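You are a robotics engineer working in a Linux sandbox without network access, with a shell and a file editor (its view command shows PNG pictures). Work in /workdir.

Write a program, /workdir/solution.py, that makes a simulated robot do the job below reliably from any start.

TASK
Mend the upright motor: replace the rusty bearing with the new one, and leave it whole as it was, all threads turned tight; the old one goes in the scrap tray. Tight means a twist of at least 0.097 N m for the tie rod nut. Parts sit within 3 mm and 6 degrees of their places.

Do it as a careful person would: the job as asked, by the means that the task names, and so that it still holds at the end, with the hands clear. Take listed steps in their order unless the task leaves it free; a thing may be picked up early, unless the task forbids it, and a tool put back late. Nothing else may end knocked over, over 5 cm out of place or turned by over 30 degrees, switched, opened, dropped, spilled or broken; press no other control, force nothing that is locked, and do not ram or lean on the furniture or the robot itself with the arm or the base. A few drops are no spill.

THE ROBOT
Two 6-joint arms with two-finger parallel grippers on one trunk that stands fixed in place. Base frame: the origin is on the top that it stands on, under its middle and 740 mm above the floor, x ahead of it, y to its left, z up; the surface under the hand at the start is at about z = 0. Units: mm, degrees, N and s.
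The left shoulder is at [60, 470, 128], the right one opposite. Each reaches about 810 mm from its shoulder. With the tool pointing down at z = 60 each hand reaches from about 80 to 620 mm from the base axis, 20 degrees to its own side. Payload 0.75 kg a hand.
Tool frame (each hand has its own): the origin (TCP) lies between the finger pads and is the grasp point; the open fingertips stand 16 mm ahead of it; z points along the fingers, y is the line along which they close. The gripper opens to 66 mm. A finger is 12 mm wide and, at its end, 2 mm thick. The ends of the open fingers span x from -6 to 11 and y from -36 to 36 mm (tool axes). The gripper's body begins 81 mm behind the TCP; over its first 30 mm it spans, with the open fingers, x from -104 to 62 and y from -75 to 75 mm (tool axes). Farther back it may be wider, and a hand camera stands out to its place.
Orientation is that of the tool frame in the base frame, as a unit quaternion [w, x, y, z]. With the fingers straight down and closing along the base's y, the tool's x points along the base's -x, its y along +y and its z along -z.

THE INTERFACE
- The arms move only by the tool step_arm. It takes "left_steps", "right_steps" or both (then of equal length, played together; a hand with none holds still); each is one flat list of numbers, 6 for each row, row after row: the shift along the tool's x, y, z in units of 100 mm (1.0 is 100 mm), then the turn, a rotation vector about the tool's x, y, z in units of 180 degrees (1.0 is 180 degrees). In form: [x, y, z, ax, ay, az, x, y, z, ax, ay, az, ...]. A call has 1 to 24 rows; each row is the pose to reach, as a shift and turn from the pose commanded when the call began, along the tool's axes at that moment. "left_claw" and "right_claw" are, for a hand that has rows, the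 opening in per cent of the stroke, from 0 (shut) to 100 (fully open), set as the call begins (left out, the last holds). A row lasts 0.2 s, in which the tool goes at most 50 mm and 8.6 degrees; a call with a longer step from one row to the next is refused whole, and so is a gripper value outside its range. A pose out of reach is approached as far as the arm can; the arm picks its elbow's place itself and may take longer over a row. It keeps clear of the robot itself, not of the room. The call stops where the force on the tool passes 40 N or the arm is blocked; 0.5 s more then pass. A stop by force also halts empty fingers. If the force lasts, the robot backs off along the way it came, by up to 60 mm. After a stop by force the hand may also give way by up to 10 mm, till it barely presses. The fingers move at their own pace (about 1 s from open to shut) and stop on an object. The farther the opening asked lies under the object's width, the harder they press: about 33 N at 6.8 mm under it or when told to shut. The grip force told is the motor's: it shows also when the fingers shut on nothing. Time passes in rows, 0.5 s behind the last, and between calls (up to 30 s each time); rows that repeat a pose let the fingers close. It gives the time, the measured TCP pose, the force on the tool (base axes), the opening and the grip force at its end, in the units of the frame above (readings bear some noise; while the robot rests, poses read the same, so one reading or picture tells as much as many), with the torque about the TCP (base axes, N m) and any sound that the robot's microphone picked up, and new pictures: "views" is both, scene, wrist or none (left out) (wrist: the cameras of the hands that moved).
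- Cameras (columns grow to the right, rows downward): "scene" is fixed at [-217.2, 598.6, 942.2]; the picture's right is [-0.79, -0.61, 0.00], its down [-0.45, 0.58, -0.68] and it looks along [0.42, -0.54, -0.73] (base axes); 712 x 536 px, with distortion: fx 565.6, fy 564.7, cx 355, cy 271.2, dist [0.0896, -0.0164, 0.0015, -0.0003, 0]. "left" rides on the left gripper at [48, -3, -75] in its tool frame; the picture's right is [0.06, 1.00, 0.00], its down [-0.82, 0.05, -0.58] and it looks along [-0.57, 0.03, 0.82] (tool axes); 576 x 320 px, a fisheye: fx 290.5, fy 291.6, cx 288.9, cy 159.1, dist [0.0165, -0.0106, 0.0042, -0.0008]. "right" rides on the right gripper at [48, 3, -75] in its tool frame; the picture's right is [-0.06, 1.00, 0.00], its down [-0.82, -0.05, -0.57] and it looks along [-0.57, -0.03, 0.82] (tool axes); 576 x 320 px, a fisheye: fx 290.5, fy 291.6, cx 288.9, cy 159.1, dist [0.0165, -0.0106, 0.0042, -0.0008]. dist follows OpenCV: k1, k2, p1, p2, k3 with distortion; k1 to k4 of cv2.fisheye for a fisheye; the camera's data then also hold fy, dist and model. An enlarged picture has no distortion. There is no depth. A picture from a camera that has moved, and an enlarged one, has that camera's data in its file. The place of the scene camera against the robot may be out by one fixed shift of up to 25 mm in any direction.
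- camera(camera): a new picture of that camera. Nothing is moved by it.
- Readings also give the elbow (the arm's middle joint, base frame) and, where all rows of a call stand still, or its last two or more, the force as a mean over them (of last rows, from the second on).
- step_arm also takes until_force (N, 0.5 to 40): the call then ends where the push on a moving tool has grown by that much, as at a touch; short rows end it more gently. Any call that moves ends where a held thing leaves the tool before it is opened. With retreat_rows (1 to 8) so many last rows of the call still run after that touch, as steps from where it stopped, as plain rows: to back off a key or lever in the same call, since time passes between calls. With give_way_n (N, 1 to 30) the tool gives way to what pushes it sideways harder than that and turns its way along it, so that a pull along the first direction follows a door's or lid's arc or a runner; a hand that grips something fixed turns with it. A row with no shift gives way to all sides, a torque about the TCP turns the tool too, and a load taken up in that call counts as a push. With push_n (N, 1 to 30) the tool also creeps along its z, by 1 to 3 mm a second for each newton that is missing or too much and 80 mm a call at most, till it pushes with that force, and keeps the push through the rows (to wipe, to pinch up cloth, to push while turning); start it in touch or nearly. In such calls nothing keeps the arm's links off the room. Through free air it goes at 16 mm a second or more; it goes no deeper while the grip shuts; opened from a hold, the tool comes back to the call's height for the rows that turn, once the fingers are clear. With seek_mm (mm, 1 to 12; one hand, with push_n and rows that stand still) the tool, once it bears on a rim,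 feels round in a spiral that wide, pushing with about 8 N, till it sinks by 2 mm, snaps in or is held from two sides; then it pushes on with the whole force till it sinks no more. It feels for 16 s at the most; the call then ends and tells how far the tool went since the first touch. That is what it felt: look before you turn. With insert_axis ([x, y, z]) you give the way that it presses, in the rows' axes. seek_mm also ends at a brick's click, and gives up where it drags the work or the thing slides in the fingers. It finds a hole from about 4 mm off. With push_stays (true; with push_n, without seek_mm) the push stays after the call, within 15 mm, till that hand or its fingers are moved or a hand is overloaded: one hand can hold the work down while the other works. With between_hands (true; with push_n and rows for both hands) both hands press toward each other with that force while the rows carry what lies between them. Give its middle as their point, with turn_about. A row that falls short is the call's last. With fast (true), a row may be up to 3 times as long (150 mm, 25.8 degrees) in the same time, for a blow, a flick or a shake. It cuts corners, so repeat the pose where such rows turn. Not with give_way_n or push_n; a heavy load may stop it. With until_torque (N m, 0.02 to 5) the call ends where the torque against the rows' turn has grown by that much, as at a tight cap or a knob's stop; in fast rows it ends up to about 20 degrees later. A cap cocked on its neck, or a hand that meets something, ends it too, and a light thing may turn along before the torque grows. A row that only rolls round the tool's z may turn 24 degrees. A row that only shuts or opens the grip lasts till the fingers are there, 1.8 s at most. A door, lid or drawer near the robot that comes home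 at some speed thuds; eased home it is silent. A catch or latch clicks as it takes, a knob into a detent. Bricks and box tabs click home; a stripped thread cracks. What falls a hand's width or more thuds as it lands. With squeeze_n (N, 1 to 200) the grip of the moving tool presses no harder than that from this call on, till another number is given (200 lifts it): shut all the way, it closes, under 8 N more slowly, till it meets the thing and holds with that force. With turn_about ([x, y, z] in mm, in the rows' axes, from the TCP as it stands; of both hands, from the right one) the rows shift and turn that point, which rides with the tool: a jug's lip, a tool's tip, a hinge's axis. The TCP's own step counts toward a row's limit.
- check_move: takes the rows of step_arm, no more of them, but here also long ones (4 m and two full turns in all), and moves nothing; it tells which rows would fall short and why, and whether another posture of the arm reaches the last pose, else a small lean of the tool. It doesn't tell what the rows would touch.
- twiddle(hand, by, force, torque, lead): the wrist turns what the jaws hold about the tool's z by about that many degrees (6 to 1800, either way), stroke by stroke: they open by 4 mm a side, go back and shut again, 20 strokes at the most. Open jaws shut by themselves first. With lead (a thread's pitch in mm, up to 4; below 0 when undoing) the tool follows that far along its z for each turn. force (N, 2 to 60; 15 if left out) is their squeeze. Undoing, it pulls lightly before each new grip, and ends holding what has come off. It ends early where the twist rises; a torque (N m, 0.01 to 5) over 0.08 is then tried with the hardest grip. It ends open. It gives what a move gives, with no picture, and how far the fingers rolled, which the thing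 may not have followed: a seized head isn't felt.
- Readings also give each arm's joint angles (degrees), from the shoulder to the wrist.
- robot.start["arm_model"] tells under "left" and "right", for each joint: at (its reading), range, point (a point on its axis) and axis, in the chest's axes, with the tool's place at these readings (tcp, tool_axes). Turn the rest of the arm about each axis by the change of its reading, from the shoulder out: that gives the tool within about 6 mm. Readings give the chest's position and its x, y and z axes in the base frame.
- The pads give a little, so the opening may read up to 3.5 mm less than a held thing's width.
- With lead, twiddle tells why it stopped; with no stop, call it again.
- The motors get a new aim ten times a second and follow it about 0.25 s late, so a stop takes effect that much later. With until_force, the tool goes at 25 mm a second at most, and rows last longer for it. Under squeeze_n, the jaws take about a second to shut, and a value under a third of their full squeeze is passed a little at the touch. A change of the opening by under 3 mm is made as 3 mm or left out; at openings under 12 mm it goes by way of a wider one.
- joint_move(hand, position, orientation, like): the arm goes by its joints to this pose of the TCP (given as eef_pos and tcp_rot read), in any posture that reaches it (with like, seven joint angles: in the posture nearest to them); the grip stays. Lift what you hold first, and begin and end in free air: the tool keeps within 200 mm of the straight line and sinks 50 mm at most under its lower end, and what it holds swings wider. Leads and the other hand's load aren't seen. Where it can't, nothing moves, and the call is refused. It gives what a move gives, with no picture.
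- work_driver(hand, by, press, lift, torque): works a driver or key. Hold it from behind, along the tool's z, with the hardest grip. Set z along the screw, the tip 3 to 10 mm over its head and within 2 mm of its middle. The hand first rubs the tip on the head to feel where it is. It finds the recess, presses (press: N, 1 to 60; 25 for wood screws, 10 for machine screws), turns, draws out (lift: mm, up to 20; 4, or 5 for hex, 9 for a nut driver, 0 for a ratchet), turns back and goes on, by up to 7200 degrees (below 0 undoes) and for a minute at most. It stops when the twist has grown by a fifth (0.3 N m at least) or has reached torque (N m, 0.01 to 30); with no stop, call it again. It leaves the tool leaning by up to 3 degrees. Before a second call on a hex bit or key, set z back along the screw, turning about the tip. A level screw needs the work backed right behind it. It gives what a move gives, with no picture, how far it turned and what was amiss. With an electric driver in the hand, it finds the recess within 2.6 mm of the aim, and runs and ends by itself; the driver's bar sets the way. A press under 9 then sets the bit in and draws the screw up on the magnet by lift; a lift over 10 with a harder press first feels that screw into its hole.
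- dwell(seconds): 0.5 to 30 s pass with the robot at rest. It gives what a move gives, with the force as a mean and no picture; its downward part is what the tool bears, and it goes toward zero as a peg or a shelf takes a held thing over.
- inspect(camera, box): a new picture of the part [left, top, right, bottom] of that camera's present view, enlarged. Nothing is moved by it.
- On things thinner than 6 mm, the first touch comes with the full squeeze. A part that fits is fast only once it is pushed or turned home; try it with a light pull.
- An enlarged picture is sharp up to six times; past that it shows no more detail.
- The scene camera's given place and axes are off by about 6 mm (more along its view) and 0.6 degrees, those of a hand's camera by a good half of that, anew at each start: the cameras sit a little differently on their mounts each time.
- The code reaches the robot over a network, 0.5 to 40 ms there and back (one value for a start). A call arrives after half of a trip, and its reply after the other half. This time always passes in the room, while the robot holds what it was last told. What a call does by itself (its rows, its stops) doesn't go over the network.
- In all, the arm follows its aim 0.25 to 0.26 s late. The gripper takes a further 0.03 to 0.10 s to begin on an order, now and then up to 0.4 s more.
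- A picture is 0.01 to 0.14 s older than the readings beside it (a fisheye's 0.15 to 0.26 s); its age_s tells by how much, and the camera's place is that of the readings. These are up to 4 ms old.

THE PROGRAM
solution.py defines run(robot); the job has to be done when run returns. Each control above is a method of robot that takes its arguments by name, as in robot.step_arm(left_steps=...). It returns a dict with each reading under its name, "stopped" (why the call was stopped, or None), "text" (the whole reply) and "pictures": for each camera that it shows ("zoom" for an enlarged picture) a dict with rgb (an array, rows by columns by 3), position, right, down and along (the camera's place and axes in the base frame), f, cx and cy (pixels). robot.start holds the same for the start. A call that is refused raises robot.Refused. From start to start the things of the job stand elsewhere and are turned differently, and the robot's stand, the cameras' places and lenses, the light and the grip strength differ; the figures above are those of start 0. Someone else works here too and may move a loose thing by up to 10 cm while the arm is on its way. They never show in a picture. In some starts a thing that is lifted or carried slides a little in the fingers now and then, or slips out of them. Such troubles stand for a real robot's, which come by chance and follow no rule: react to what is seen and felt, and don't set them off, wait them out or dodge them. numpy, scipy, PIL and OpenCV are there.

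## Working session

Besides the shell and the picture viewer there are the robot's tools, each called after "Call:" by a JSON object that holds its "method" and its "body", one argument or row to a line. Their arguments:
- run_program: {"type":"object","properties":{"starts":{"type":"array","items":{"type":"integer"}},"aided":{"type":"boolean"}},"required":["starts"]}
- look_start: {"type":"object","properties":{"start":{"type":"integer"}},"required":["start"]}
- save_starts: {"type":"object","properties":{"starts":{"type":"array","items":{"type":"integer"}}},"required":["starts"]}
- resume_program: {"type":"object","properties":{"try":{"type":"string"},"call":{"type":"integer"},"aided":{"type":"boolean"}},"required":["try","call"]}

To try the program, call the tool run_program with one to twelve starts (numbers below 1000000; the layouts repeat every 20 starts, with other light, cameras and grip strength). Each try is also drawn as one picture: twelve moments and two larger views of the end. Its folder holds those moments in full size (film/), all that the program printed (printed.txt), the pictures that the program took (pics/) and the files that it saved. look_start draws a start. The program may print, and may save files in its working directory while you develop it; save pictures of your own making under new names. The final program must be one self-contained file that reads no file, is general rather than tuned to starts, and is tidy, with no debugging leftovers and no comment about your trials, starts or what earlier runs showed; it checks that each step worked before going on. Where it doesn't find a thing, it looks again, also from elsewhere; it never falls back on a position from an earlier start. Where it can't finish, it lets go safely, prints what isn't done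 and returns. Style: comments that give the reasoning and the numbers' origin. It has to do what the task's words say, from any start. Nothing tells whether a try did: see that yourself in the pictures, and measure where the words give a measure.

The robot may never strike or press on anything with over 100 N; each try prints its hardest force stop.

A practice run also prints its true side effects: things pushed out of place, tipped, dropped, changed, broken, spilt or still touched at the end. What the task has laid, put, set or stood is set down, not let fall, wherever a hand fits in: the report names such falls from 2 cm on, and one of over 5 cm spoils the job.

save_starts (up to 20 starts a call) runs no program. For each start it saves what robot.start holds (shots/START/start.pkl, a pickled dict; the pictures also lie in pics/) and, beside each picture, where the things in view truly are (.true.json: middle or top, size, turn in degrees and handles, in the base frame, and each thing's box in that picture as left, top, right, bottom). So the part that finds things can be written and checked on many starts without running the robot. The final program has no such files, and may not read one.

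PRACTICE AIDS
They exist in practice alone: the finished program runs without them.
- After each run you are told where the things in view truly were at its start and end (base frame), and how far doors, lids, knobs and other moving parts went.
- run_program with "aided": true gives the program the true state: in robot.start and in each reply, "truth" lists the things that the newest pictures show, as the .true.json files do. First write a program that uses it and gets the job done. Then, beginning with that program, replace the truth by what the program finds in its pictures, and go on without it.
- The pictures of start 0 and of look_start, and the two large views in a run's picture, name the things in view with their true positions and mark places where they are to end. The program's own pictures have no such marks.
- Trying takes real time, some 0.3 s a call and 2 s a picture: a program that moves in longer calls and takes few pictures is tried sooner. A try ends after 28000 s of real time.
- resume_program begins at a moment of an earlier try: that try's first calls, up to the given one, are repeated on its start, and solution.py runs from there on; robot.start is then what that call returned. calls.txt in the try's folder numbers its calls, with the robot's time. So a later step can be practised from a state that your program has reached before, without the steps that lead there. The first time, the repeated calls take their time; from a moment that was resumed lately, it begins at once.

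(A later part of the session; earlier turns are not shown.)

```bash
cd /workdir; sed -n 1,340p src/60_job.py
```

```text
# ---------------------------------------------------------------- looking and handling

class Worker:
    """Finds things, takes them and puts them down. What goes wrong raises Trouble."""

    def __init__(self, robot):
        self.scene, self.bench = Eye(robot, "scene"), Bench()
        self.arms = [Arm(robot, "left"), Arm(robot, "right")]
        self.arm = self.arms[0]  # the one at work; the other is parked

    # -- moving

    def travel(self, arm, goal, claw=None):
        """Takes a hand to a pose on a clear way; an empty one sets its fingers as it goes."""
        if arm is not self.arm:
            self.park(self.arm)
            self.arm = arm
        if not arm.in_step:
            arm.get_in_step()
        near, claw = arm.reach(goal), None if arm.load else claw
        arm.recall(near)
        end = arm.reach(goal, near)
        way = self.bench.route(arm, end, arm.width if claw is None else claw)
        if not way:
            raise Trouble(f"the {arm.name} arm has no clear way to {goal.p.round()}")
        up, onward = way
        stopped = (up and arm.drive(up)) or arm.drive(onward, claw=claw)
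        if stopped:
            raise Trouble(f"the {arm.name} arm was stopped: {stopped}")
        arm.learn_sag(end)

    def park(self, arm):
        """Out to its own side, with the fingers above the 265 mm high leaflet."""
        place = Pose((285, 0.93 * arm.shoulder[1], 310), downward(0))
        if norm(arm.tool.p - place.p) > 25:
            self.travel(arm, place, claw=66)

    def plan(self, grips, stops, opening, but=None, arms=None, rise=0.0, needed=True):
        arms = arms or sorted(self.arms, key=lambda arm: arm is not self.arm)
        _, way = self.bench.plan(arms, grips, stops, opening, but, rise)
        if way is None and needed:
            raise Trouble(f"no hand gets at {stops[0][0].p.round()}")
        return way

    def watch(self, point, distance, arms=None, turns=ANY_WAY):
        """Points a hand camera at a place. Returns the arm."""
        # The fingertips show 26 degrees off the tool's axis. The camera sees well between open
        # fingers; past a held part it has to look on the other side.
        ahead = Pose(self.arm.mount.p + distance * turn((-14 if self.arm.load else -42) * Y) @ UP)
        grips = [(((lean + 15) / 20) ** 2, ahead @ Pose(R=downward(0, lean).T))
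                 for lean in range(-35, 16, 10)]
        arm, _, (tool,) = self.plan(grips, [around(Pose(point), turns)], 66, arms=arms)
        self.travel(arm, tool, claw=66)
        return arm

    # -- looking

    def look(self, eye, *close_up):
        """A picture in which what the hand holds is masked."""
        view = eye.look(*close_up)
        if eye is self.arm and eye.load:
            view.cover(eye.mount.local(eye.held.at(eye.load.outline())), 6)
        return view

    def spot(self, eye, thing, near=None, level=0.0):
        """Searches one camera's view of a level, and checks the likely places on close-ups."""
        bench, view = self.bench, self.look(eye)
        low, high = (bench.LOW, bench.HIGH) if near is None else (near[:2] - 130, near[:2] + 130)
        places = thing.candidates(view, low, high, level)[:30]
        if level:
            places.insert(0, flat(near, level))
        elif thing is not bench.motor:
            places = [place for place in places
                      if not bench.hides(place + thing.height * UP, view.camera.p, thing)]
        for place in places[:4]:
            fit = thing.match_found(self.look(eye, *thing.bounds(place)), place)
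            if thing.is_it(fit):
                return fit
        return None

    def search(self, thing):
        """Looks where a thing was, then with the scene camera, then all over the bench.

        Returns the camera that has found it, and the match.
        """
        def on_motor(arm):
            self.fix(self.watch(flat(last.p, 140), 200, [arm]))
            return arm, self.spot(arm, thing, last.p, 140) or self.spot(arm, thing, last.p, 122)

        def on_bench(station):
            arm = self.watch(flat(station, thing.height / 2), 330)
            return arm, self.spot(arm, thing)

        last = thing.last
        stations = [flat((x, y)) for x in (220, 70) for y in (-90, 90, -280, 280)]
        looks = [lambda: (self.scene, self.spot(self.scene, thing))]
        if last:
            stations.sort(key=lambda station: norm(station - last.p))
            looks.insert(0, partial(on_bench, last.p))
            if self.bench.on_motor(last):
                looks.insert(0, partial(on_motor, self.arm))
                looks += [partial(on_motor, arm) for arm in self.arms if arm is not self.arm]
        for look in looks + [partial(on_bench, station) for station in stations]:
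            with suppress(Trouble):
                eye, fit = look()
                if fit:
                    return eye, fit
        raise Trouble(f"the {thing.name} is nowhere to be seen")

    def find(self, thing):
        """Makes sure that a thing's place is known."""
        if not thing.pose:
            thing.place_at(self.search(thing)[1].pose)

    def fix(self, arm, mm=2.0, degrees=0.7):
        """Sees where the hand truly is, from the motor's edges. Returns the match."""
        motor, view = self.bench.motor, self.look(arm)
        fit = track(view, self.bench.motor_shape(), motor.pose, view.camera.p,
                    np.repeat([mm, degrees], 3))
        if fit.score < GOOD or fit.support < 60:
            return None
        arm.sighted(motor.pose @ fit.pose.inverse() @ arm.tool)
        return fit

    def check(self, arm, thing):
        """Takes a close look at a thing and notes its pose. False if it isn't about there."""
        bench, guess = self.bench, thing.pose
        doubt = (3, 3, 2, 1, 1) if guess.tilt < 5 else (3, 3, 3, 3, 3)
        if bench.on_motor(guess):
            self.fix(arm)
        if bench.mounted(thing):  # then only its height is open, which the slanting view tells
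            guess, doubt = Pose(bench.seat(thing, guess.p[2]).p, guess.R), (0.3, 0.3, 3, 0.7, 0.7)
        fit = thing.match(self.look(arm, *thing.bounds(guess.p)), guess, doubt,
                          [0] if thing.period == 180 else None)
        if not thing.is_it(fit):
            fit = None if bench.on_motor(guess) else self.spot(arm, thing, guess.p)
        if fit:
            thing.place_at(fit.pose)
        else:
            thing.lose(guess)
        return bool(fit)

    def check_hold(self, arm):
        """Sees how the part sits in the fingers now; it may have slid, or fallen out."""
        part, guess = arm.load, arm.tool @ arm.held
        if not part.held_in(arm.width):
            raise Trouble(f"the {part.name} has slipped from the fingers")
        fit = track(arm.look(*part.bounds(guess.p)), part.shape, guess,
                    guess.at(part.height / 2 * UP),
                    np.array([1.5, 1.5, 1.5, 3, 3, 3 if part.period else 0]))
        if fit.score < 0.85 * GOOD:  # the fingers shade it
            raise Trouble(f"the {part.name} sits askew in the fingers")
        arm.held = arm.tool.inverse() @ fit.pose

    def free_spot(self, part, near, holds):
        """Poses for a part on a bare place of the bench: roomy, easy to reach, yet near.

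        `holds` lists the ways to hold it: cost, arm and grip.
        """
        bench, options = self.bench, []
        grid = np.array([(x, y, 0.0) for x in range(50, 340, 20) for y in range(-480, 481, 20)])
        rooms = np.min([bench.distance(grid + 5 * UP, part)]
                       + [norm(grid - spot) - other.radius for other, spot in bench.spots.items()
                          if other is not part], 0) - part.radius
        for place, room in zip(grid[rooms > 18], rooms[rooms > 18]):
            cost = (beyond(60, room) / 30 + norm(place - flat(near)) / 300
                    + beyond(place[0] + part.radius, 220) / 25)
            for price, arm, held in holds:
                extra, tool = bench.stance(arm, held, around(Pose(place + SPARE), ANY_WAY[::4]),
                                           part.opening, part, HOVER)
                if tool:
                    options.append((cost + price + extra, place, arm))
        radius = part.radius + 18
        for _, place, arm in sorted(options, key=by_cost):
            poses = around(Pose(place), ANY_WAY)
            if (all(norm(point - place) > radius for point in bench.clutter)
                    and self.plan(part.grips(8), [poses], part.opening, part, needed=False)
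                    and (arm.load or self.bare(arm, place, radius))):
                bench.spots[part] = place
                return poses
        raise Trouble(f"there is no free place for the {part.name}")

    def bare(self, arm, place, radius):
        """Whether a round patch of the bench shows no edges; shadows are too soft to count."""
        span = np.arange(-radius, radius + 1, 2.0)
        view = self.watch(place, 160 + 1.5 * radius, [arm]).look()
        image, shown = view.plan(0, place[0] + span, place[1] + span)
        slope = np.hypot(*(norm(cv2.Sobel(image, cv2.CV_32F, *k, scale=0.125))
                           for k in ((1, 0), (0, 1))))
        patch = np.hypot(span[None], span[:, None]) < radius
        i, j = np.nonzero(patch & shown & (slope > 14))
        if len(i) >= 5:
            self.bench.clutter += list(place + np.c_[span[j], span[i], 0 * i][::len(i) // 100 + 1])
        return len(i) < 5 and shown[patch].mean() > 0.7

    # -- taking and putting down

    def approach(self, arm, part, tool, claw):
        """Looks at a part from just behind a tool pose that was planned for it.

        Returns that pose put right, or None if the part is so far off that it takes a new plan.
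        """
        planned = part.pose
        self.travel(arm, tool @ BACK, claw=claw)
        if not self.check(arm, part) or np.abs(planned.gap(part.pose)).max() > 12:
            return None
        tool = part.pose @ planned.inverse() @ tool
        return None if arm.joints_for(tool, arm.q) is None else tool

    def grasp(self, part, arm, tool):
        """Grips a part and lifts it. False if it isn't where it was thought."""
        goal = self.approach(arm, part, tool, part.opening)
        if goal is None:
            return False
        if arm.line(goal, mm=12, until_force=25):
            raise Trouble(f"the hand has met something on its way to the {part.name}")
        if self.bench.mounted(part):
            self.fix(arm)
        arm.settle(goal, mm=0.9, height=1.5)
        self.shut(arm, part)
        self.lift(arm, part)
        return True

    def take(self, part, destination, steepest=GENTLE):
        """Takes a part in a grip that also serves at one of the destination's poses."""
        for _ in range(7):
            self.find(part)
            way = self.plan(part.grips(steepest), [around(part.pose, part.alike), destination],
                            part.opening, part, rise=HOVER + 10, needed=False)
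            if way is None:
                self.put_aside(part)
            elif self.grasp(part, way[0], way[2][0]):
                return way[0]
        raise Trouble(f"the {part.name} can't be got hold of")

    def spot_for(self, part):
        """Poses on a free spot that a part can be carried to, or None if no grip reaches it."""
        plans = [self.bench.plan([arm], part.grips(STEEP), [around(part.pose, part.alike)],
                                 part.opening, part, HOVER) for arm in self.arms]
        holds = [(cost, *way[:2]) for cost, way in plans if way]
        return self.free_spot(part, part.pose.p, holds) if holds else None

    def put_aside(self, part):
        """Moves a part to where it is easier to take, unless it isn't where it was thought."""
        spot = self.spot_for(part)
        if spot is None:
            self.drag(part)
            return
        arm, _, (tool, _) = self.plan(part.grips(STEEP), [around(part.pose, part.alike), spot],
                                      part.opening, part, rise=HOVER)
        if self.grasp(part, arm, tool):
            self.set_down(arm, self.carry(arm, spot, 30))

    def drag(self, part):
        """Slides a part that no grip reaches over the bench, under the shut fingertips."""
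        bench, hooks, poses = self.bench, [], around(part.pose, range(0, 360, 3))
        for (price, held), arm in product(part.hooks(), self.arms):
            cost, tool = bench.stance(arm, held, poses, 0, part)
            hooks += [(price + cost, arm, tool)] if tool else []
        for _, arm, tool in sorted(hooks, key=by_cost)[:30]:
            move = (bench.route(arm, arm.reach(tool @ BACK), 0)
                    and bench.slide(self.arms, arm, tool, part))
            if move:
                break
        else:
            raise Trouble(f"the {part.name} is hemmed in")
        goal = self.approach(arm, part, tool, 0)
        if goal is None:
            return
        arm.line(goal.moved(5 * UP), mm=8, until_force=25)
        arm.settle(goal.moved(5 * UP), mm=1, height=2)
        arm.lower(goal.moved(-UP), TIP * UP, mm=3, force=7)
        arm.shift(-4 * UP)  # 2 to 3 N, so that the tips stay down
        start = arm.tool.at(TIP * UP)
        arm.shift(*move, mm=4, until_force=25)
        part.pose = part.pose.moved(flat(arm.tool.at(TIP * UP) - start))
        arm.shift(15 * UP)

    def shut(self, arm, part):
        arm.claw(0)
        if not part.held_in(arm.width):
            raise Trouble(f"the fingers have missed the {part.name}")

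    def lift(self, arm, part):
        """Draws a gripped part straight up until it is seen to be clear."""
        def lowest():
            return (arm.tool @ arm.held).at(part.outline())[:, 2].min()

        on_motor = self.bench.on_motor(part.pose)
        arm.load, arm.held, part.pose = part, arm.tool.inverse() @ part.pose, None
        clear = ROD_TOP if on_motor else lowest() + 10
        for _ in range(2):  # where the part sticks, the soft arm stays behind
            stopped = arm.shift((clear + 15 - lowest()) * UP)
            self.check_hold(arm)
            if stopped:
                break
            if lowest() > clear + 2:
                return
        raise Trouble(f"the {part.name} does not come away")

    def carry(self, arm, poses, height):
        """Brings the held part to so high above the easiest of these poses; returns that pose."""
        _, _, (tool,) = self.plan([(0, arm.held)], [[pose.moved(SPARE) for pose in poses]],
                                  arm.load.opening, arms=[arm], rise=height - SPARE[2])
        tool = tool.moved(-SPARE)
        self.travel(arm, tool.moved(height * UP))
        return tool @ arm.held

    def release(self, arm):
        """Lets go, and draws the hand back to where it sees the part."""
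        part = arm.load
        arm.relax()
        part.place_at(arm.tool @ arm.held)
        arm.claw(part.opening)
        arm.load = None
        arm.line(arm.tool @ BACK, mm=12)

    def set_down(self, arm, place):
        """Lowers the held part on to a place that it hovers over, till it bears."""
        part = arm.load
        self.check_hold(arm)
        goal = place @ arm.held.inverse()
        arm.line(goal.moved(6 * UP), mm=12, until_force=25)
        if (arm.tool @ arm.held).p[2] < place.p[2] + 11:
            arm.shift((goal.p[2] - 3 - arm.tool.p[2]) * UP)  # 3 mm too deep press with 8 N
        if (arm.tool @ arm.held).p[2] > place.p[2] + 6 or not part.held_in(arm.width):
            raise Trouble(f"the {part.name} has not been set down as it should")
        self.release(arm)

    def insert(self, arm):
        """Puts the held part on its rod or shaft, as far as it goes without turning."""
        part, bench = arm.load, self.bench
        hover = part.entry + 14 - part.rest
        seat = self.carry(arm, around(bench.seat(part, part.rest), part.alike), hover)

        def at(z):
            return Pose(flat(seat.p, z), seat.R) @ arm.held.inverse()
```

```bash
cd /workdir; sed -n 340,670p src/60_job.py
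```

```text
        for _ in range(4):
            if part is not bench.shield:  # which hides the motor; earlier sightings serve then
                self.fix(arm)
            self.check_hold(arm)
            arm.line(at(part.entry + 3), mm=6)  # the chamfers catch what is under 2 mm off
            arm.settle(at(part.entry + 3), arm.held.p, mm=0.5, height=2)
            arm.lower(at(part.entry - 4), arm.held.p, mm=3, force=13)
            self.check_hold(arm)
            if (arm.tool @ arm.held).p[2] < part.entry - 2.5:
                break
            arm.line(at(part.entry + 14), mm=6)
        else:
            raise Trouble(f"the {part.name} does not go on")
        arm.lower(at(part.rest), arm.held.p, mm=6, force=13)
        self.release(arm)

    def press(self, part):
        """Presses a part down with both fingertips, set beside the shaft."""
        top = around(part.pose.moved((part.height - part.tips) * UP), ANY_WAY)
        arm, _, (tool,) = self.plan(part.grips(), [top], 23, part, self.arms)
        self.travel(arm, tool @ BACK, claw=part.opening)
        self.fix(arm)
        arm.line(tool.moved(4 * UP), mm=12, claw=23)
        arm.settle(tool.moved(4 * UP), mm=0.9, height=2)
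        # Push fits take up to 30 N, and the reading holds some 8 N of the joints' friction.
        # The soft arm gives by up to 2 mm for each newton.
        arm.shift(-90 * UP, mm=3.8, until_force=38)
        arm.line(tool @ BACK, mm=12, claw=part.opening)

    def recover(self):
        """After a mishap: sets down what is still held, frees the fingers and draws back."""
        arm, part = self.arm, self.arm.load

        def holding():
            arm.rest()
            return arm.load and part.held_in(arm.width)

        if holding():
            pose = arm.tool @ arm.held
            if pose.p[2] > (ROD_TOP if self.bench.on_motor(pose) else 12):  # it hangs free
                with suppress(Trouble):
                    spot = self.free_spot(part, pose.p, [(0, arm, arm.held)])
                    self.set_down(arm, self.carry(arm, spot, 30))
        if holding():  # there is nothing better than to lower it till it bears
            with suppress(Trouble):
                arm.line(arm.tool.moved(-(arm.tool @ arm.held).p[2] * UP), mm=4, until_force=18)
            arm.relax()
        if arm.load:
            part.lose(arm.tool @ arm.held)
            arm.load = None
        arm.claw(min(66, max(arm.width + 14, 26)))
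        with suppress(Trouble):
            arm.line(arm.tool @ Pose(-35 * UP), mm=12, until_force=25)


# ---------------------------------------------------------------- the job

class Repair(Worker):
    """The steps of the job. Each starts from what is known now, so that it can be repeated."""

    TIGHT = 0.17  # N m beyond the wrist's friction: 0.097 is asked, and readings scatter by 0.02
    END = 167.0  # the strokes use the last joint's range of 175 degrees up to here

    def get_ready(self):
        """Finds the motor, and sets all three cameras and both arms' readings by it."""
        bench, motor = self.bench, self.bench.motor
        for arm in self.arms:
            self.park(arm)
            arm.calibrate()
        eye, fit = self.search(motor)
        seen_from = fit.pose.inverse() @ eye.camera
        motor.pose = upright(flat(fit.pose.p), fit.pose.yaw)
        bench.shield.pose = bench.seat(bench.shield)
        self.arms.sort(key=lambda arm: norm(arm.shoulder - motor.pose.p))
        box_side = sum(self.learn(arm) for arm in self.arms)
        if not box_side:
            raise Trouble("the hand cameras do not find the motor")
        if eye is self.scene:
            eye.camera = motor.pose @ seen_from
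        if box_side < 0:
            motor.pose = around(motor.pose, [180])[0]
        for part in (*bench.nuts, bench.shield):
            part.pose = bench.seat(part)

    def learn(self, arm):
        """Views of the motor from several sides tell the errors of an arm's readings.

        Only the terminal box tells the motor from itself turned half round. Returns how much
        better it fits on the side where it is supposed to be.
        """
        motor, box_side = self.bench.motor, 0.0
        for turns in (ANY_WAY, *np.split(ANY_WAY, 4)):
            try:
                self.watch(flat(motor.pose.p, 135), 200 if arm.sightings else 270, [arm], turns)
            except Trouble:
                continue
            if not arm.calibrated:
                arm.calibrate()
            if not arm.sightings:  # the first view may be 50 mm and 6 degrees off
                fit = self.spot(arm, motor, motor.pose.p)
                if not fit:
                    continue
                flip = 180 * round(wrap(motor.pose.yaw - fit.pose.yaw) / 180)
                arm.sighted(motor.pose @ around(fit.pose, [flip])[0].inverse() @ arm.tool)
            fit = self.fix(arm, 3.0, 1.2)
            if fit:
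                other = Match(fit.view, fit.shape, *around(fit.pose, [180]), fit.pivot, fit.spread)
                box_side += fit.score - other.refine().score
                self.anchor()
        return box_side

    def anchor(self):
        """Shifts and turns the motor to where the errors of both arms come out least."""
        bench = self.bench

        def split(x):
            frame = Pose().nudged(np.r_[x[:2], 0, 0, 0, x[2]], bench.motor.pose.p)
            return [(arm, errors, frame) for arm, errors in zip(self.arms, np.split(x[3:], 2))]

        def misfit(x):
            return np.concatenate([arm.misfit(errors, frame) for arm, errors, frame in split(x)])

        start = np.r_[0, 0, 0, self.arms[0].errors, self.arms[1].errors]
        best = least_squares(misfit, start, loss="soft_l1", max_nfev=30).x
        for arm, errors, frame in split(best):
            arm.refit(errors, frame)
        bench.motor.pose = frame @ bench.motor.pose
        bench.shield.pose = bench.seat(bench.shield)

    # -- the nuts

    def wrench(self, nut):
        """The arm and tool pose for turning a nut: upright, or leaning as little as will do."""
        grips = [((lean / 1.5) ** 2, nut.grip(-lean)) for lean in range(14)]
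        arm, _, (tool,) = self.plan(grips, [around(nut.pose, ANY_WAY)], nut.opening, nut)
        return arm, tool

    def grip_nut(self, arm, tool, nut, way):
        """Rolls back and grips the nut's flats. Returns the stroke that there is room for."""
        def stance():
            """`tool` rolled to the first pair of flats within the joint's range."""
            first = -way * self.END - arm.sense * arm.reach(tool)[5]
            roll = first + way * (way * (nut.pose.yaw - tool.yaw - first) % 60)
            touch = nut.pose.p + (nut.tips + 4 + 15 * np.sin(np.radians(tool.tilt))) * UP
            return Pose(touch, tool.R @ turn(-roll * UP)) @ Pose((4 - TIP) * UP)

        def roll_to(goal):
            arm.roll(arm.sense * (arm.reach(goal)[5] - arm.aim[5]))

        if arm is not self.arm or norm(arm.tool.p - stance().p) > 8:
            self.travel(arm, stance() @ Pose(-30 * UP), claw=nut.opening)
        roll_to(stance())
        if not self.check(arm, nut):
            raise Trouble(f"the {nut.name} is not on its rod")
        goal = stance()
        if abs(arm.tool.gap(goal)[5]) > 10:
            roll_to(goal)
        arm.settle(goal, (0, 0, TIP - 4), mm=0.8)
        self.shut(arm, nut)
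        return self.END - way * arm.sense * arm.aim[5]

    def turn_nut(self, arm, nut, by):
        arm.roll(by)
        height = np.clip(nut.pose.p[2] + by / 360 * PITCH, NUT_SEAT, THREAD_START)
        nut.pose = upright(flat(nut.pose.p, height), nut.pose.yaw + by)

    def unscrew(self, nut):
        """Undoes a nut stroke by stroke, and lays it on the bench."""
        self.find(nut)
        if not self.bench.mounted(nut):  # it has slipped from the fingers
            self.clear_away(nut)
            return
        arm, tool = self.wrench(nut)
        spot = self.free_spot(nut, tool.p, [(0, arm, tool.inverse() @ nut.pose)])
        for count in range(12):
            stroke = self.grip_nut(arm, tool, nut, 1)
            # A stroke of 300 degrees frees a nut that looks half a millimetre short of free.
            # Eight strokes make the six turns, so after them the looks get more slack.
            last = THREAD_START - nut.pose.p[2] < (0.55 if count < 8 else 1.5)
            arm.shift(UP)  # the nut rises by 1 mm in a stroke
            self.turn_nut(arm, nut, stroke)
            if last:
                self.lift(arm, nut)
                self.set_down(arm, self.carry(arm, spot, 30))
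                return
            arm.claw(nut.opening)
        raise Trouble(f"the {nut.name} does not come off")

    def screw_on(self, nut):
        """Puts a nut on its rod, runs it down and feels it tight."""
        self.find(nut)
        if not self.bench.mounted(nut):
            self.insert(self.take(nut, around(self.bench.seat(nut, nut.rest), nut.alike)))
        arm, tool = self.wrench(nut)
        self.travel(arm, tool @ Pose(-30 * UP), claw=nut.opening)
        idle = []  # the twist reading is the wrist motor's, so it includes that joint's friction
        for by in (30, -6, -5, -5, -5, -5, -5):
            arm.roll(by)
            idle.append(arm.twist)
        idle = np.median(idle[2:])
        for _ in range(14):
            stroke = self.grip_nut(arm, tool, nut, -1)
            arm.shift(-2 * UP)  # a light push lets the thread start
            # Quickly till half a millimetre, which is 150 degrees, above the seat.
            free = np.clip((nut.pose.p[2] - NUT_SEAT - 0.5) / PITCH * 360, 0, stroke)
            self.turn_nut(arm, nut, -free)
            twist, stroke = 0.0, stroke - free
            while stroke > 3 and twist < self.TIGHT:
                step = 6 if twist < 0.06 else 3  # once seated, a degree adds 0.012 N m
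                self.turn_nut(arm, nut, -step)
                twist, stroke = abs(arm.twist - idle), stroke - step
                if twist >= self.TIGHT:  # a second reading guards against the scatter
                    arm.rest()
                    twist = (twist + abs(arm.twist - idle)) / 2
            arm.relax()
            arm.claw(nut.opening)
            if twist >= self.TIGHT:
                if self.check(arm, nut) and nut.pose.p[2] < NUT_SEAT + 1:
                    arm.line(arm.tool @ Pose(-30 * UP), mm=12)
                    return
                raise Trouble(f"the {nut.name} binds before it is down")
        raise Trouble(f"the {nut.name} does not get tight")

    # -- the shield and the bearings

    def clear_away(self, part):
        """Takes a part off the motor and lays it on the bench."""
        for _ in range(4):
            self.find(part)
            if not self.bench.on_motor(part.pose):
                return
            self.put_aside(part)
        raise Trouble(f"the {part.name} is still on the motor")

    def uncover(self):
        self.clear_away(self.bench.shield)
        self.bench.old.pose = self.bench.seat(self.bench.old)

    def scrap(self, part):
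        """Sets a part down in the tray, and sees that it lies there."""
        tray = self.bench.tray

        def floor():
            """Its middle if the hand gets at that, or else towards one of its ends."""
            self.find(tray)
            return [pose for x in (0, -30, 30)
                    for pose in around(tray.pose @ Pose((x, 0, TRAY_FLOOR)), ANY_WAY)]

        def inside():
            self.find(part)
            return (np.abs(tray.pose.local(part.pose.p)) < (*(TRAY_HALF - part.radius), 12)).all()

        if floor() and inside():
            return
        arm = self.take(part, floor(), STEEP)
        for _ in range(4):
            place, planned = self.carry(arm, floor(), HOVER), tray.pose
            if self.check(arm, tray) and np.abs(planned.gap(tray.pose)).max() < 10:
                place = tray.pose @ planned.inverse() @ place
                self.set_down(arm, Pose(flat(place.p, TRAY_FLOOR), place.R))
                break
        if arm.load or not self.check(arm, part) or not inside():
            raise Trouble(f"the {part.name} is not in the tray")

    def fit(self, part):
        """Puts a bearing or the shield in its seat, and makes sure that it is right down."""
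        def high():
            """How far it stands above its seat, by a fresh look."""
            if not self.check(self.arm, part) or not self.bench.mounted(part):
                raise Trouble(f"the {part.name} is not on the motor")
            return part.pose.p[2] - part.rest

        self.find(part)
        if not self.bench.mounted(part) or part.pose.p[2] > part.rest + 4:
            for arm in self.arms:
                arm.snapped = False
            self.insert(self.take(part, around(self.bench.seat(part), part.alike)))
        else:
            self.watch(part.pose.p, 170)
        for presses in range(4):
            # A bearing stops under 1 mm short of home, too little to be sure of in a picture.
            home = part is not self.bench.new or any(arm.snapped for arm in self.arms)
            if high() < 1.5 and (home or presses > 2):
                return
            if part.pose.p[2] > part.rest + 4 or presses > 2:
                raise Trouble(f"the {part.name} is not seated")
            self.press(part)

    # -- the whole

    def steps(self):
        bench = self.bench
        return [("find the motor", self.get_ready),
                *((f"find the {x.name}", partial(self.find, x)) for x in (bench.tray, bench.new)),
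                # The shield needs the most room, so it has the first choice.
                ("find a place for the end shield", partial(self.spot_for, bench.shield)),
                *((f"take the {nut.name} off", partial(self.unscrew, nut)) for nut in bench.nuts),
                ("take the end shield off", self.uncover),
                ("put the rusty bearing in the scrap tray", partial(self.scrap, bench.old)),
                ("put the new bearing on", partial(self.fit, bench.new)),
                ("put the end shield on", partial(self.fit, bench.shield)),
                *((f"screw the {x.name} tight", partial(self.screw_on, x)) for x in bench.nuts)]

    def attempt(self, name, step):
        """Does a step, and after a mishap tidies up and does it again. Returns if it worked."""
        for _ in range(5):
            try:
                step()
                return True
            except Trouble as trouble:
                print(f"While trying to {name}: {trouble}.")
            with suppress(Trouble):
                self.recover()
        return False


def run(robot):
    job = Repair(robot)
    steps = job.steps()
    while steps and job.attempt(*steps[0]):
        steps.pop(0)
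    if not job.attempt("take the hand away", partial(job.park, job.arm)):
        steps.append(("take the hand away", None))
    print("Not done: " + "; ".join(name for name, _ in steps) if steps else "The motor is mended.")
```

```bash
cd /workdir; cat dev/main.py; echo ------; cat dev/harness.py; echo ------; cat dev/trace.py; echo -----; cat dev/opt.py; echo ----; cat dev/build.sh; ls dev runs | head -150
```

```text
def run(robot):
    import traceback
    robot = CUR['r'] = Rec(robot); trace_all(); first = 0; T0 = time.time()
    if robot.start['t'] > 0 and 'FROM' in globals():
        first, job = load(robot, FROM); CUR['base'] = 500
        for arm in job.arms: arm.read(robot.start); arm.aim = arm.aim_for(arm.q); arm.in_step = False; arm.load = None
        patch(job)
    elif robot.start['t'] > 0:
        first, job = load(robot); CUR['base'] = 500
    else: job = Repair(robot)
    if 'inject' in globals(): inject(robot, job)
    for i, (name, step) in enumerate(job.steps()):
        if i < first: continue
        if i and i > first: save(robot, i, job)
        if i >= STOP: break
        log('==== STEP', i, name, '#%d' % robot.n, 'wall %.0f' % (time.time() - T0), time.strftime('%H:%M:%S'))
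        for attempt in range(TRIES):
            try: step(); break
            except Trouble as e:
                print(name, '-', e); log('TROUBLE', e); truth(robot)
                if attempt == TRIES - 1: return
                with suppress(Trouble): job.recover()
            except Exception: log(traceback.format_exc()); raise
        if robot.last.get('truth') is not None and i > 2: truth(robot, ['nut', 'bearing', 'shield'])
    job.park(job.arm); print('done', robot.n); log('END wall %.0f' % (time.time() - T0))
------


# ======== development harness
import pickle, sys, os, time
np.set_printoptions(precision=2, suppress=True, linewidth=200)
LOG = None
def log(*a):
    global LOG
    if LOG is None: LOG = open('log.txt', 'a')
    print(*a, file=LOG, flush=True)
class Rec:
    def __init__(s, robot, n=0): s.r = robot; s.start = robot.start; s.Refused = robot.Refused; s.n = n; s.last = robot.start
    def __getattr__(s, name):
        def f(**kw):
            s.n += 1; r = getattr(s.r, name)(**kw); s.last = r
            extra = [l for l in r['text'].split('\n') if not l.startswith(('left_', 'right_', 'chest', 't:', 'left joints allow', 'right joints allow', 'stops so far'))] if name in ('step_arm', 'dwell', 'twiddle') else []
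            if extra: log('   CALL', s.n, name, {k: v for k, v in kw.items() if 'steps' not in k}, '->', ' / '.join(extra)[:400])
            return r
        return f
def draw(m, name, k=1.5):
    v = m.view; im = cv2.resize(v.rgb, None, fx=k, fy=k, interpolation=cv2.INTER_CUBIC)
    for p, w in zip(getattr(m, 'uv', []), getattr(m, 'w', [])): cv2.circle(im, tuple(int(x) for x in ((p + .5) * k - .5) * 16), 14, (0, 255, 0) if w > .1 else (255, 0, 0), -1, 16, 4)
    cs, _ = cv2.findContours(1 - v.free, cv2.RETR_EXTERNAL, cv2.CHAIN_APPROX_SIMPLE); cv2.polylines(im, [(c * k).astype(np.int32) for c in cs], True, (255, 255, 0), 1)
    cv2.imwrite(name + '.jpg', im[..., ::-1])
class _P(pickle.Pickler):
    def persistent_id(s, o):
        if isinstance(o, Rec): return ('robot',)
        if isinstance(o, type) and globals().get(o.__name__) is o: return ('class', o.__name__)
        return None
    def reducer_override(s, o):
        t = type(o)
        if globals().get(t.__name__) is t and not isinstance(o, Rec) and hasattr(o, '__dict__'): return (object.__new__, (t,), o.__dict__)
        return NotImplemented
class _U(pickle.Unpickler):
    robot = None
    def persistent_load(s, k): return s.robot if k[0] == 'robot' else globals()[k[1]]
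def save(robot, name, state):
    robot.dwell(seconds=0.5)
    with open('ck_%.1f_%.0f.pkl' % (robot.last['t'], robot.last['left_eef_pos'][0]), 'wb') as f: _P(f).dump((robot.n, name, state))
    log('CHECKPOINT', name, 'call', robot.n, 't', robot.last['t'])
def load(robot, path=None):
    import glob
    if path is None: path = sorted(glob.glob('/workdir/runs/*/ck_%.1f_%.0f.pkl' % (robot.start['t'], robot.start['left_eef_pos'][0])))[-1]
    u = _U(open(path, 'rb')); u.robot = robot; n, name, state = u.load()
    if robot is not None: robot.n = n; log('RESUMED', path, name)
    return name, state
def truth(robot, names=None):
    r = robot.camera(camera='scene')
    T = r.get('truth', [])
    for t in T:
        if names is None or any(n in t['name'] for n in names): log('   TRUE', t['name'], t.get('centre'), t.get('size'), 'yaw', t.get('yaw'), 'tilt', t.get('tilt'))
    return T
SHOT = [0]
def shot(arm, name, box=None):
    v = arm.look(box); SHOT[0] += 1; name = '%02d_%s' % (SHOT[0], name)
    cv2.imwrite(name + '.jpg', v.rgb[..., ::-1])
    with open(name + '.view', 'wb') as f: _P(f).dump((v, arm.tool, arm.mount, arm.width))
    return v
def loadview(path):
    u = _U(open(path, 'rb')); return u.load()
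------


# ======== tracing
DEPTH = [0]; CUR = {}; NPIC = [0]; KEEP = [True]
def fmt(x):
    if isinstance(x, Pose): return '<%s y%.1f t%.1f>' % (x.p.round(1), x.yaw, x.tilt)
    if isinstance(x, (Thing, Eye)): return x.name
    if isinstance(x, Match): return 'fit(%.2f/%.0f %s d%s)' % (x.score, x.support, fmt(x.pose), x.moved.round(1))
    if isinstance(x, np.ndarray): return str(x.round(1)) if x.size < 8 else '[..]'
    if isinstance(x, (list, tuple)): return '[%s]' % ', '.join(fmt(v) for v in x) if len(x) < 4 else '[%s..%d]' % (fmt(x[0]), len(x))
    if isinstance(x, float): return '%.2f' % x
    return str(x)[:60] if not isinstance(x, (View, Shape)) else '.'
def traced(cls, name, pre=False, post=None):
    f = getattr(cls, name)
    def g(self, *a, **k):
        head = '%s(%s)' % (name, ', '.join(fmt(x) for x in a)); ind = ' ' * DEPTH[0]
        if pre: log('%s> %s  #%d' % (ind, head, CUR['r'].n))
        DEPTH[0] += 1; n0 = CUR['r'].n; t0 = time.process_time()
        try: out = f(self, *a, **k)
        except Trouble as e: log('%s! %s: %s' % (ind, name, e)); raise
        finally: DEPTH[0] -= 1
        if not pre or out is not None or post: log('%s%s -> %s %s (%dc %.1fs)' % (ind, '< ' + name if pre else head, fmt(out), post(self, a, out) if post else '', CUR['r'].n - n0, time.process_time() - t0))
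        return out
    setattr(cls, name, g)
def st(a): return 'q%s lag%s F%s w%.1f tip%s' % (a.q.round(1), (a.aim - a.q).round(2), np.round(a.robot.last.get(a.name + '_wrist_force', [0]), 0), a.width, a.tool.at(TIP * UP).round(1)) + (' foot' + fmt(a.tool @ a.held) if a.load else '')
def dump(m, tag):
    NPIC[0] += 1; name = 'v%03d_%s' % (NPIC[0] + CUR.get('base', 0), tag.replace(' ', '_'))
    if isinstance(m, Match):
        try:
            P, uv, along, J = m.linearise(); _, o, s = m.view.edges_across(uv, along, 3); m.uv, m.w = uv, (s * np.exp(-.5 * (o / .8) ** 2)).max(1)
        except Exception: pass
        draw(m, name, 1); v = m.view
    else: v = m; cv2.imwrite(name + '.jpg', v.rgb[..., ::-1])
    if KEEP[0]:
        import copy; w = copy.copy(v); w.image = w._edge_maps = None; w.rgb = cv2.imencode('.jpg', v.rgb, [1, 95])[1]; w.free = cv2.imencode('.png', v.free)[1]
        with open(name + '.vw', 'wb') as f: _P(f).dump((w, m.pose if isinstance(m, Match) else None))
    return name[:4]
def loadvw(path):
    v, pose = _U(open(path, 'rb')).load(); v.rgb = cv2.imdecode(v.rgb, 1); v.free = cv2.imdecode(v.free, 0); v.image = cv2.GaussianBlur(v.rgb.astype(np.float32), (0, 0), .7); return v, pose
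def trace_all():
    for n in ('spot', 'search', 'find', 'free_spot', 'take', 'lift', 'carry', 'release', 'set_down', 'insert', 'press', 'recover', 'put_aside', 'drag', 'grasp'): traced(Worker, n, True)
    for n in ('learn',): traced(Repair, n, True, lambda s, a, o: 'err %s motor %s' % (a[0].errors, fmt(s.bench.motor.pose)))
    traced(Repair, 'wrench'); traced(Repair, 'grip_nut', False, lambda s, a, o: st(a[0]))
    traced(Repair, 'turn_nut', False, lambda s, a, o: 'tw %.2f w %.1f q6 %.1f z %.2f' % (a[0].twist, a[0].width, a[0].q[5], a[1].pose.p[2]))
    traced(Worker, 'travel', False, lambda s, a, o: st(a[0])); traced(Worker, 'bare', False, lambda s, a, o: dump(CUR['view'], 'bare'))
    traced(Worker, 'check', False, lambda s, a, o: fmt(a[1].pose) + ' ' + fmt(CUR['best']) + ' ' + dump(CUR['best'], a[1].name))
    def pf(s, a, o):
        m = CUR['match']; return ('' if o else 'FAILED ' + fmt(m)) + dump(m, 'fix') + ' trim%s' % a[0].trim
    traced(Worker, 'fix', False, pf)
    def ph(s, a, o): return dump(CUR['match'], 'hold') + ' %.2f held %s %s d%s ' % (CUR['match'].score, a[0].held.p, angles(a[0].held.R @ np.diag([-1, 1, -1.])).round(1), CUR['match'].moved.round(1)) + st(a[0])
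    traced(Worker, 'check_hold', False, ph)
    traced(Thing, 'match_found', False, lambda s, a, o: s.name + ' ' + dump(o, s.name)); traced(Bench, 'slide')
    fm = Thing.match
    def match(self, *a): CUR['best'] = fm(self, *a); return CUR['best']
    Thing.match = match
    traced(Thing, 'candidates', False, lambda s, a, o: ' '.join(str(p[:2].round()) for p in o[:5]) + ' ' + dump(a[0], 'wide'))
    traced(Arm, 'settle', False, lambda s, a, o: 'gap%s' % s.tool.gap(a[0]))
    traced(Arm, 'lower', False, lambda s, a, o: st(s))
    traced(Arm, 'shift', False, lambda s, a, o: st(s)); traced(Arm, 'calibrate', False, lambda s, a, o: '%.2f %s' % (CUR['match'].score, s.mount.p))
    f = Match.refine
    def refine(self, *a): CUR['match'] = self; return f(self, *a)
    Match.refine = refine
    global track
    ft = track
    def track(*a): CUR['match'] = ft(*a); return CUR['match']
    f2 = Eye.look
    def look(self, *a): CUR['view'] = f2(self, *a); return CUR['view']
    Eye.look = look
-----
STOP, TRIES = 9, 2
FROM = '/workdir/runs/035_start2/ck_498.6_222.pkl'
def patch(job):
    job.arm = [a for a in job.arms if a.name == 'right'][0]; job.bench.new.lose(job.bench.new.pose)
----
#!/bin/bash
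# usage: build.sh [extra files]: concatenates the sources into solution.py
cd /workdir; cat $(ls src/[0-9]*.py) "$@" > solution.py; python3 -m py_compile solution.py
dev:
__pycache__
ba.py
ba0.pkl
base.py
build.sh
common.py
d1.pkl
edit.py
fing.py
fing2.py
fit.py
fuzz.py
handfit.py
harness.py
hk.py
hk2.py
ident.py
inject.py
lib.py
main.py
mos.py
near.py
opt.py
plansim.py
plot.py
poke.py
poke2.py
poke3.py
q.py
reachmap.py
res8.pkl
scores.py
sheet2.py
src_old
stiff.py
stiff2.py
summ.sh
t1.py
t10.py
t11.py
t12.py
t13.py
t14.py
t15.py
t16.py
t2.py
t3.py
t4.py
t5.py
t6.py
t7.py
t8.py
t9.py
trace.py
tri.py
trk.py
vis.py

runs:
002_start1
003_start1
004_start0
005_start0
006_start0
007_start0
007_start3
007_start7
008_start0
008_start1
008_start11
008_start12
008_start17
008_start3
009_start0
009_start1
010_start0
011_start0
012_start0
013_start0
014_start0
015_start0
016_start0
017_start0
018_start0
019_start0
019_start17
019_start2
019_start3
020_start0
021_start0
022_start0
023_start0
024_start0
025_start0
026_start0
026_start21
027_start0
028_start0
029_start0
030_start0
030_start1
030_start3
030_start5
031_start0
031_start10
031_start11
031_start12
031_start14
031_start3
031_start4
031_start5
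031_start6
031_start7
031_start8
031_start9
032_start2
033_start0
034_start10
034_start2
034_start6
035_start0
035_start1
035_start12
035_start14
035_start17
035_start19
035_start2
035_start3
035_start5
035_start6
035_start8
035_start9
036_start24
036_start27
036_start30
036_start31
036_start33
036_start35
036_start36
036_start38
036_start41
036_start43
036_start49
036_start54
037_start2
038_start2
039_start36
040_start2
041_start60
```

```bash
cd /workdir; ls runs/048_start70; cat runs/048_start70/printed.txt; ls runs/048_start70/pics | sed -n 1,400p | tr '\n' ' '; cat dev/sheet2.py; cat runs/048_start70/*.txt | head -5
```

```text
calls.txt
film
film.png
pics
printed.txt
solution.py
While trying to screw the second nut tight: the fingers have missed the second nut.
While trying to screw the second nut tight: the second nut is hemmed in.
While trying to screw the second nut tight: the second nut is hemmed in.
While trying to screw the second nut tight: the second nut is hemmed in.
While trying to screw the second nut tight: the second nut is hemmed in.
Not done: screw the second nut tight
000_left.json 000_left.png 000_right.json 000_right.png 000_scene.json 000_scene.png 006_zoom.json 006_zoom.png 013_zoom.json 013_zoom.png 014_scene.json 014_scene.png 015_zoom.json 015_zoom.png 019_left.json 019_left.png 020_zoom.json 020_zoom.png 021_left.json 021_left.png 026_left.json 026_left.png 031_left.json 031_left.png 035_left.json 035_left.png 039_left.json 039_left.png 047_right.json 047_right.png 048_zoom.json 048_zoom.png 049_right.json 049_right.png 053_right.json 053_right.png 057_right.json 057_right.png 063_right.json 063_right.png 064_scene.json 064_scene.png 065_zoom.json 065_zoom.png 066_scene.json 066_scene.png 067_zoom.json 067_zoom.png 072_right.json 072_right.png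 080_left.json 080_left.png 086_left.json 086_left.png 087_zoom.json 087_zoom.png 097_left.json 097_left.png 098_zoom.json 098_zoom.png 108_left.json 108_left.png 109_zoom.json 109_zoom.png 121_left.json 121_left.png 122_zoom.json 122_zoom.png 132_left.json 132_left.png 133_zoom.json 133_zoom.png 143_left.json 143_left.png 144_zoom.json 144_zoom.png 154_left.json 154_left.png 155_zoom.json 155_zoom.png 165_left.json 165_left.png 166_zoom.json 166_zoom.png 175_zoom.json 175_zoom.png 180_zoom.json 180_zoom.png 190_left.json 190_left.png 196_left.json 196_left.png 197_zoom.json 197_zoom.png 207_left.json 207_left.png 208_zoom.json 208_zoom.png 218_left.json 218_left.png 219_zoom.json 219_zoom.png 230_left.json 230_left.png 231_zoom.json 231_zoom.png 240_left.json 240_left.png 241_zoom.json 241_zoom.png 250_left.json 250_left.png 251_zoom.json 251_zoom.png 262_left.json 262_left.png 263_zoom.json 263_zoom.png 271_left.json 271_left.png 272_zoom.json 272_zoom.png 280_zoom.json 280_zoom.png 286_zoom.json 286_zoom.png 298_right.json 298_right.png 303_right.json 303_right.png 304_right.json 304_right.png 307_right.json 307_right.png 324_right.json 324_right.png 329_right.json 329_right.png 339_right.json 339_right.png 340_zoom.json 340_zoom.png 343_right.json 343_right.png 347_zoom.json 347_zoom.png 353_right.json 353_right.png 354_zoom.json 354_zoom.png 361_zoom.json 361_zoom.png 369_zoom.json 369_zoom.png 377_zoom.json 377_zoom.png 380_zoom.json 380_zoom.png 384_left.json 384_left.png 385_zoom.json 385_zoom.png 392_zoom.json 392_zoom.png 402_left.json 402_left.png 403_zoom.json 403_zoom.png 407_left.json 407_left.png 412_left.json 412_left.png 413_zoom.json 413_zoom.png 421_right.json 421_right.png 426_right.json 426_right.png 430_right.json 430_right.png 439_right.json 439_right.png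 448_right.json 448_right.png 449_right.json 449_right.png 456_zoom.json 456_zoom.png 466_zoom.json 466_zoom.png 470_left.json 470_left.png 471_zoom.json 471_zoom.png 477_zoom.json 477_zoom.png 494_left.json 494_left.png 495_zoom.json 495_zoom.png 505_left.json 505_left.png 506_zoom.json 506_zoom.png 515_left.json 515_left.png 516_zoom.json 516_zoom.png 525_left.json 525_left.png 526_zoom.json 526_zoom.png 534_left.json 534_left.png 535_zoom.json 535_zoom.png 543_left.json 543_left.png 544_zoom.json 544_zoom.png 554_left.json 554_left.png 555_zoom.json 555_zoom.png 582_left.json 582_left.png 583_zoom.json 583_zoom.png 611_left.json 611_left.png 612_zoom.json 612_zoom.png 616_zoom.json 616_zoom.png 626_zoom.json 626_zoom.png 627_left.json 627_left.png 628_zoom.json 628_zoom.png import sys, cv2, numpy as np, glob
d=sys.argv[1]; lo,hi=int(sys.argv[2]),int(sys.argv[3])
fs=[f for f in sorted(glob.glob(d+'/pics/*.png')) if lo<=int(f.split('/')[-1][:3])<=hi]
tiles=[]
for f in fs:
    im=cv2.imread(f); h,w=im.shape[:2]; s=min(400/w,300/h); im=cv2.resize(im,None,fx=s,fy=s,interpolation=cv2.INTER_AREA)
    t=np.zeros((300,400,3),np.uint8); t[:im.shape[0],:im.shape[1]]=im
    cv2.putText(t,f.split('/')[-1],(4,16),0,0.5,(0,255,255),1); tiles.append(t)
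while len(tiles)%4: tiles.append(np.zeros((300,400,3),np.uint8))
cv2.imwrite(sys.argv[4],np.vstack([np.hstack(tiles[i:i+4]) for i in range(0,len(tiles),4)]))
1 0.8 s joint_move
2 1.7 s step_arm
3 6.3 s step_arm
4 7.3 s dwell
5 7.3 s inspect
```

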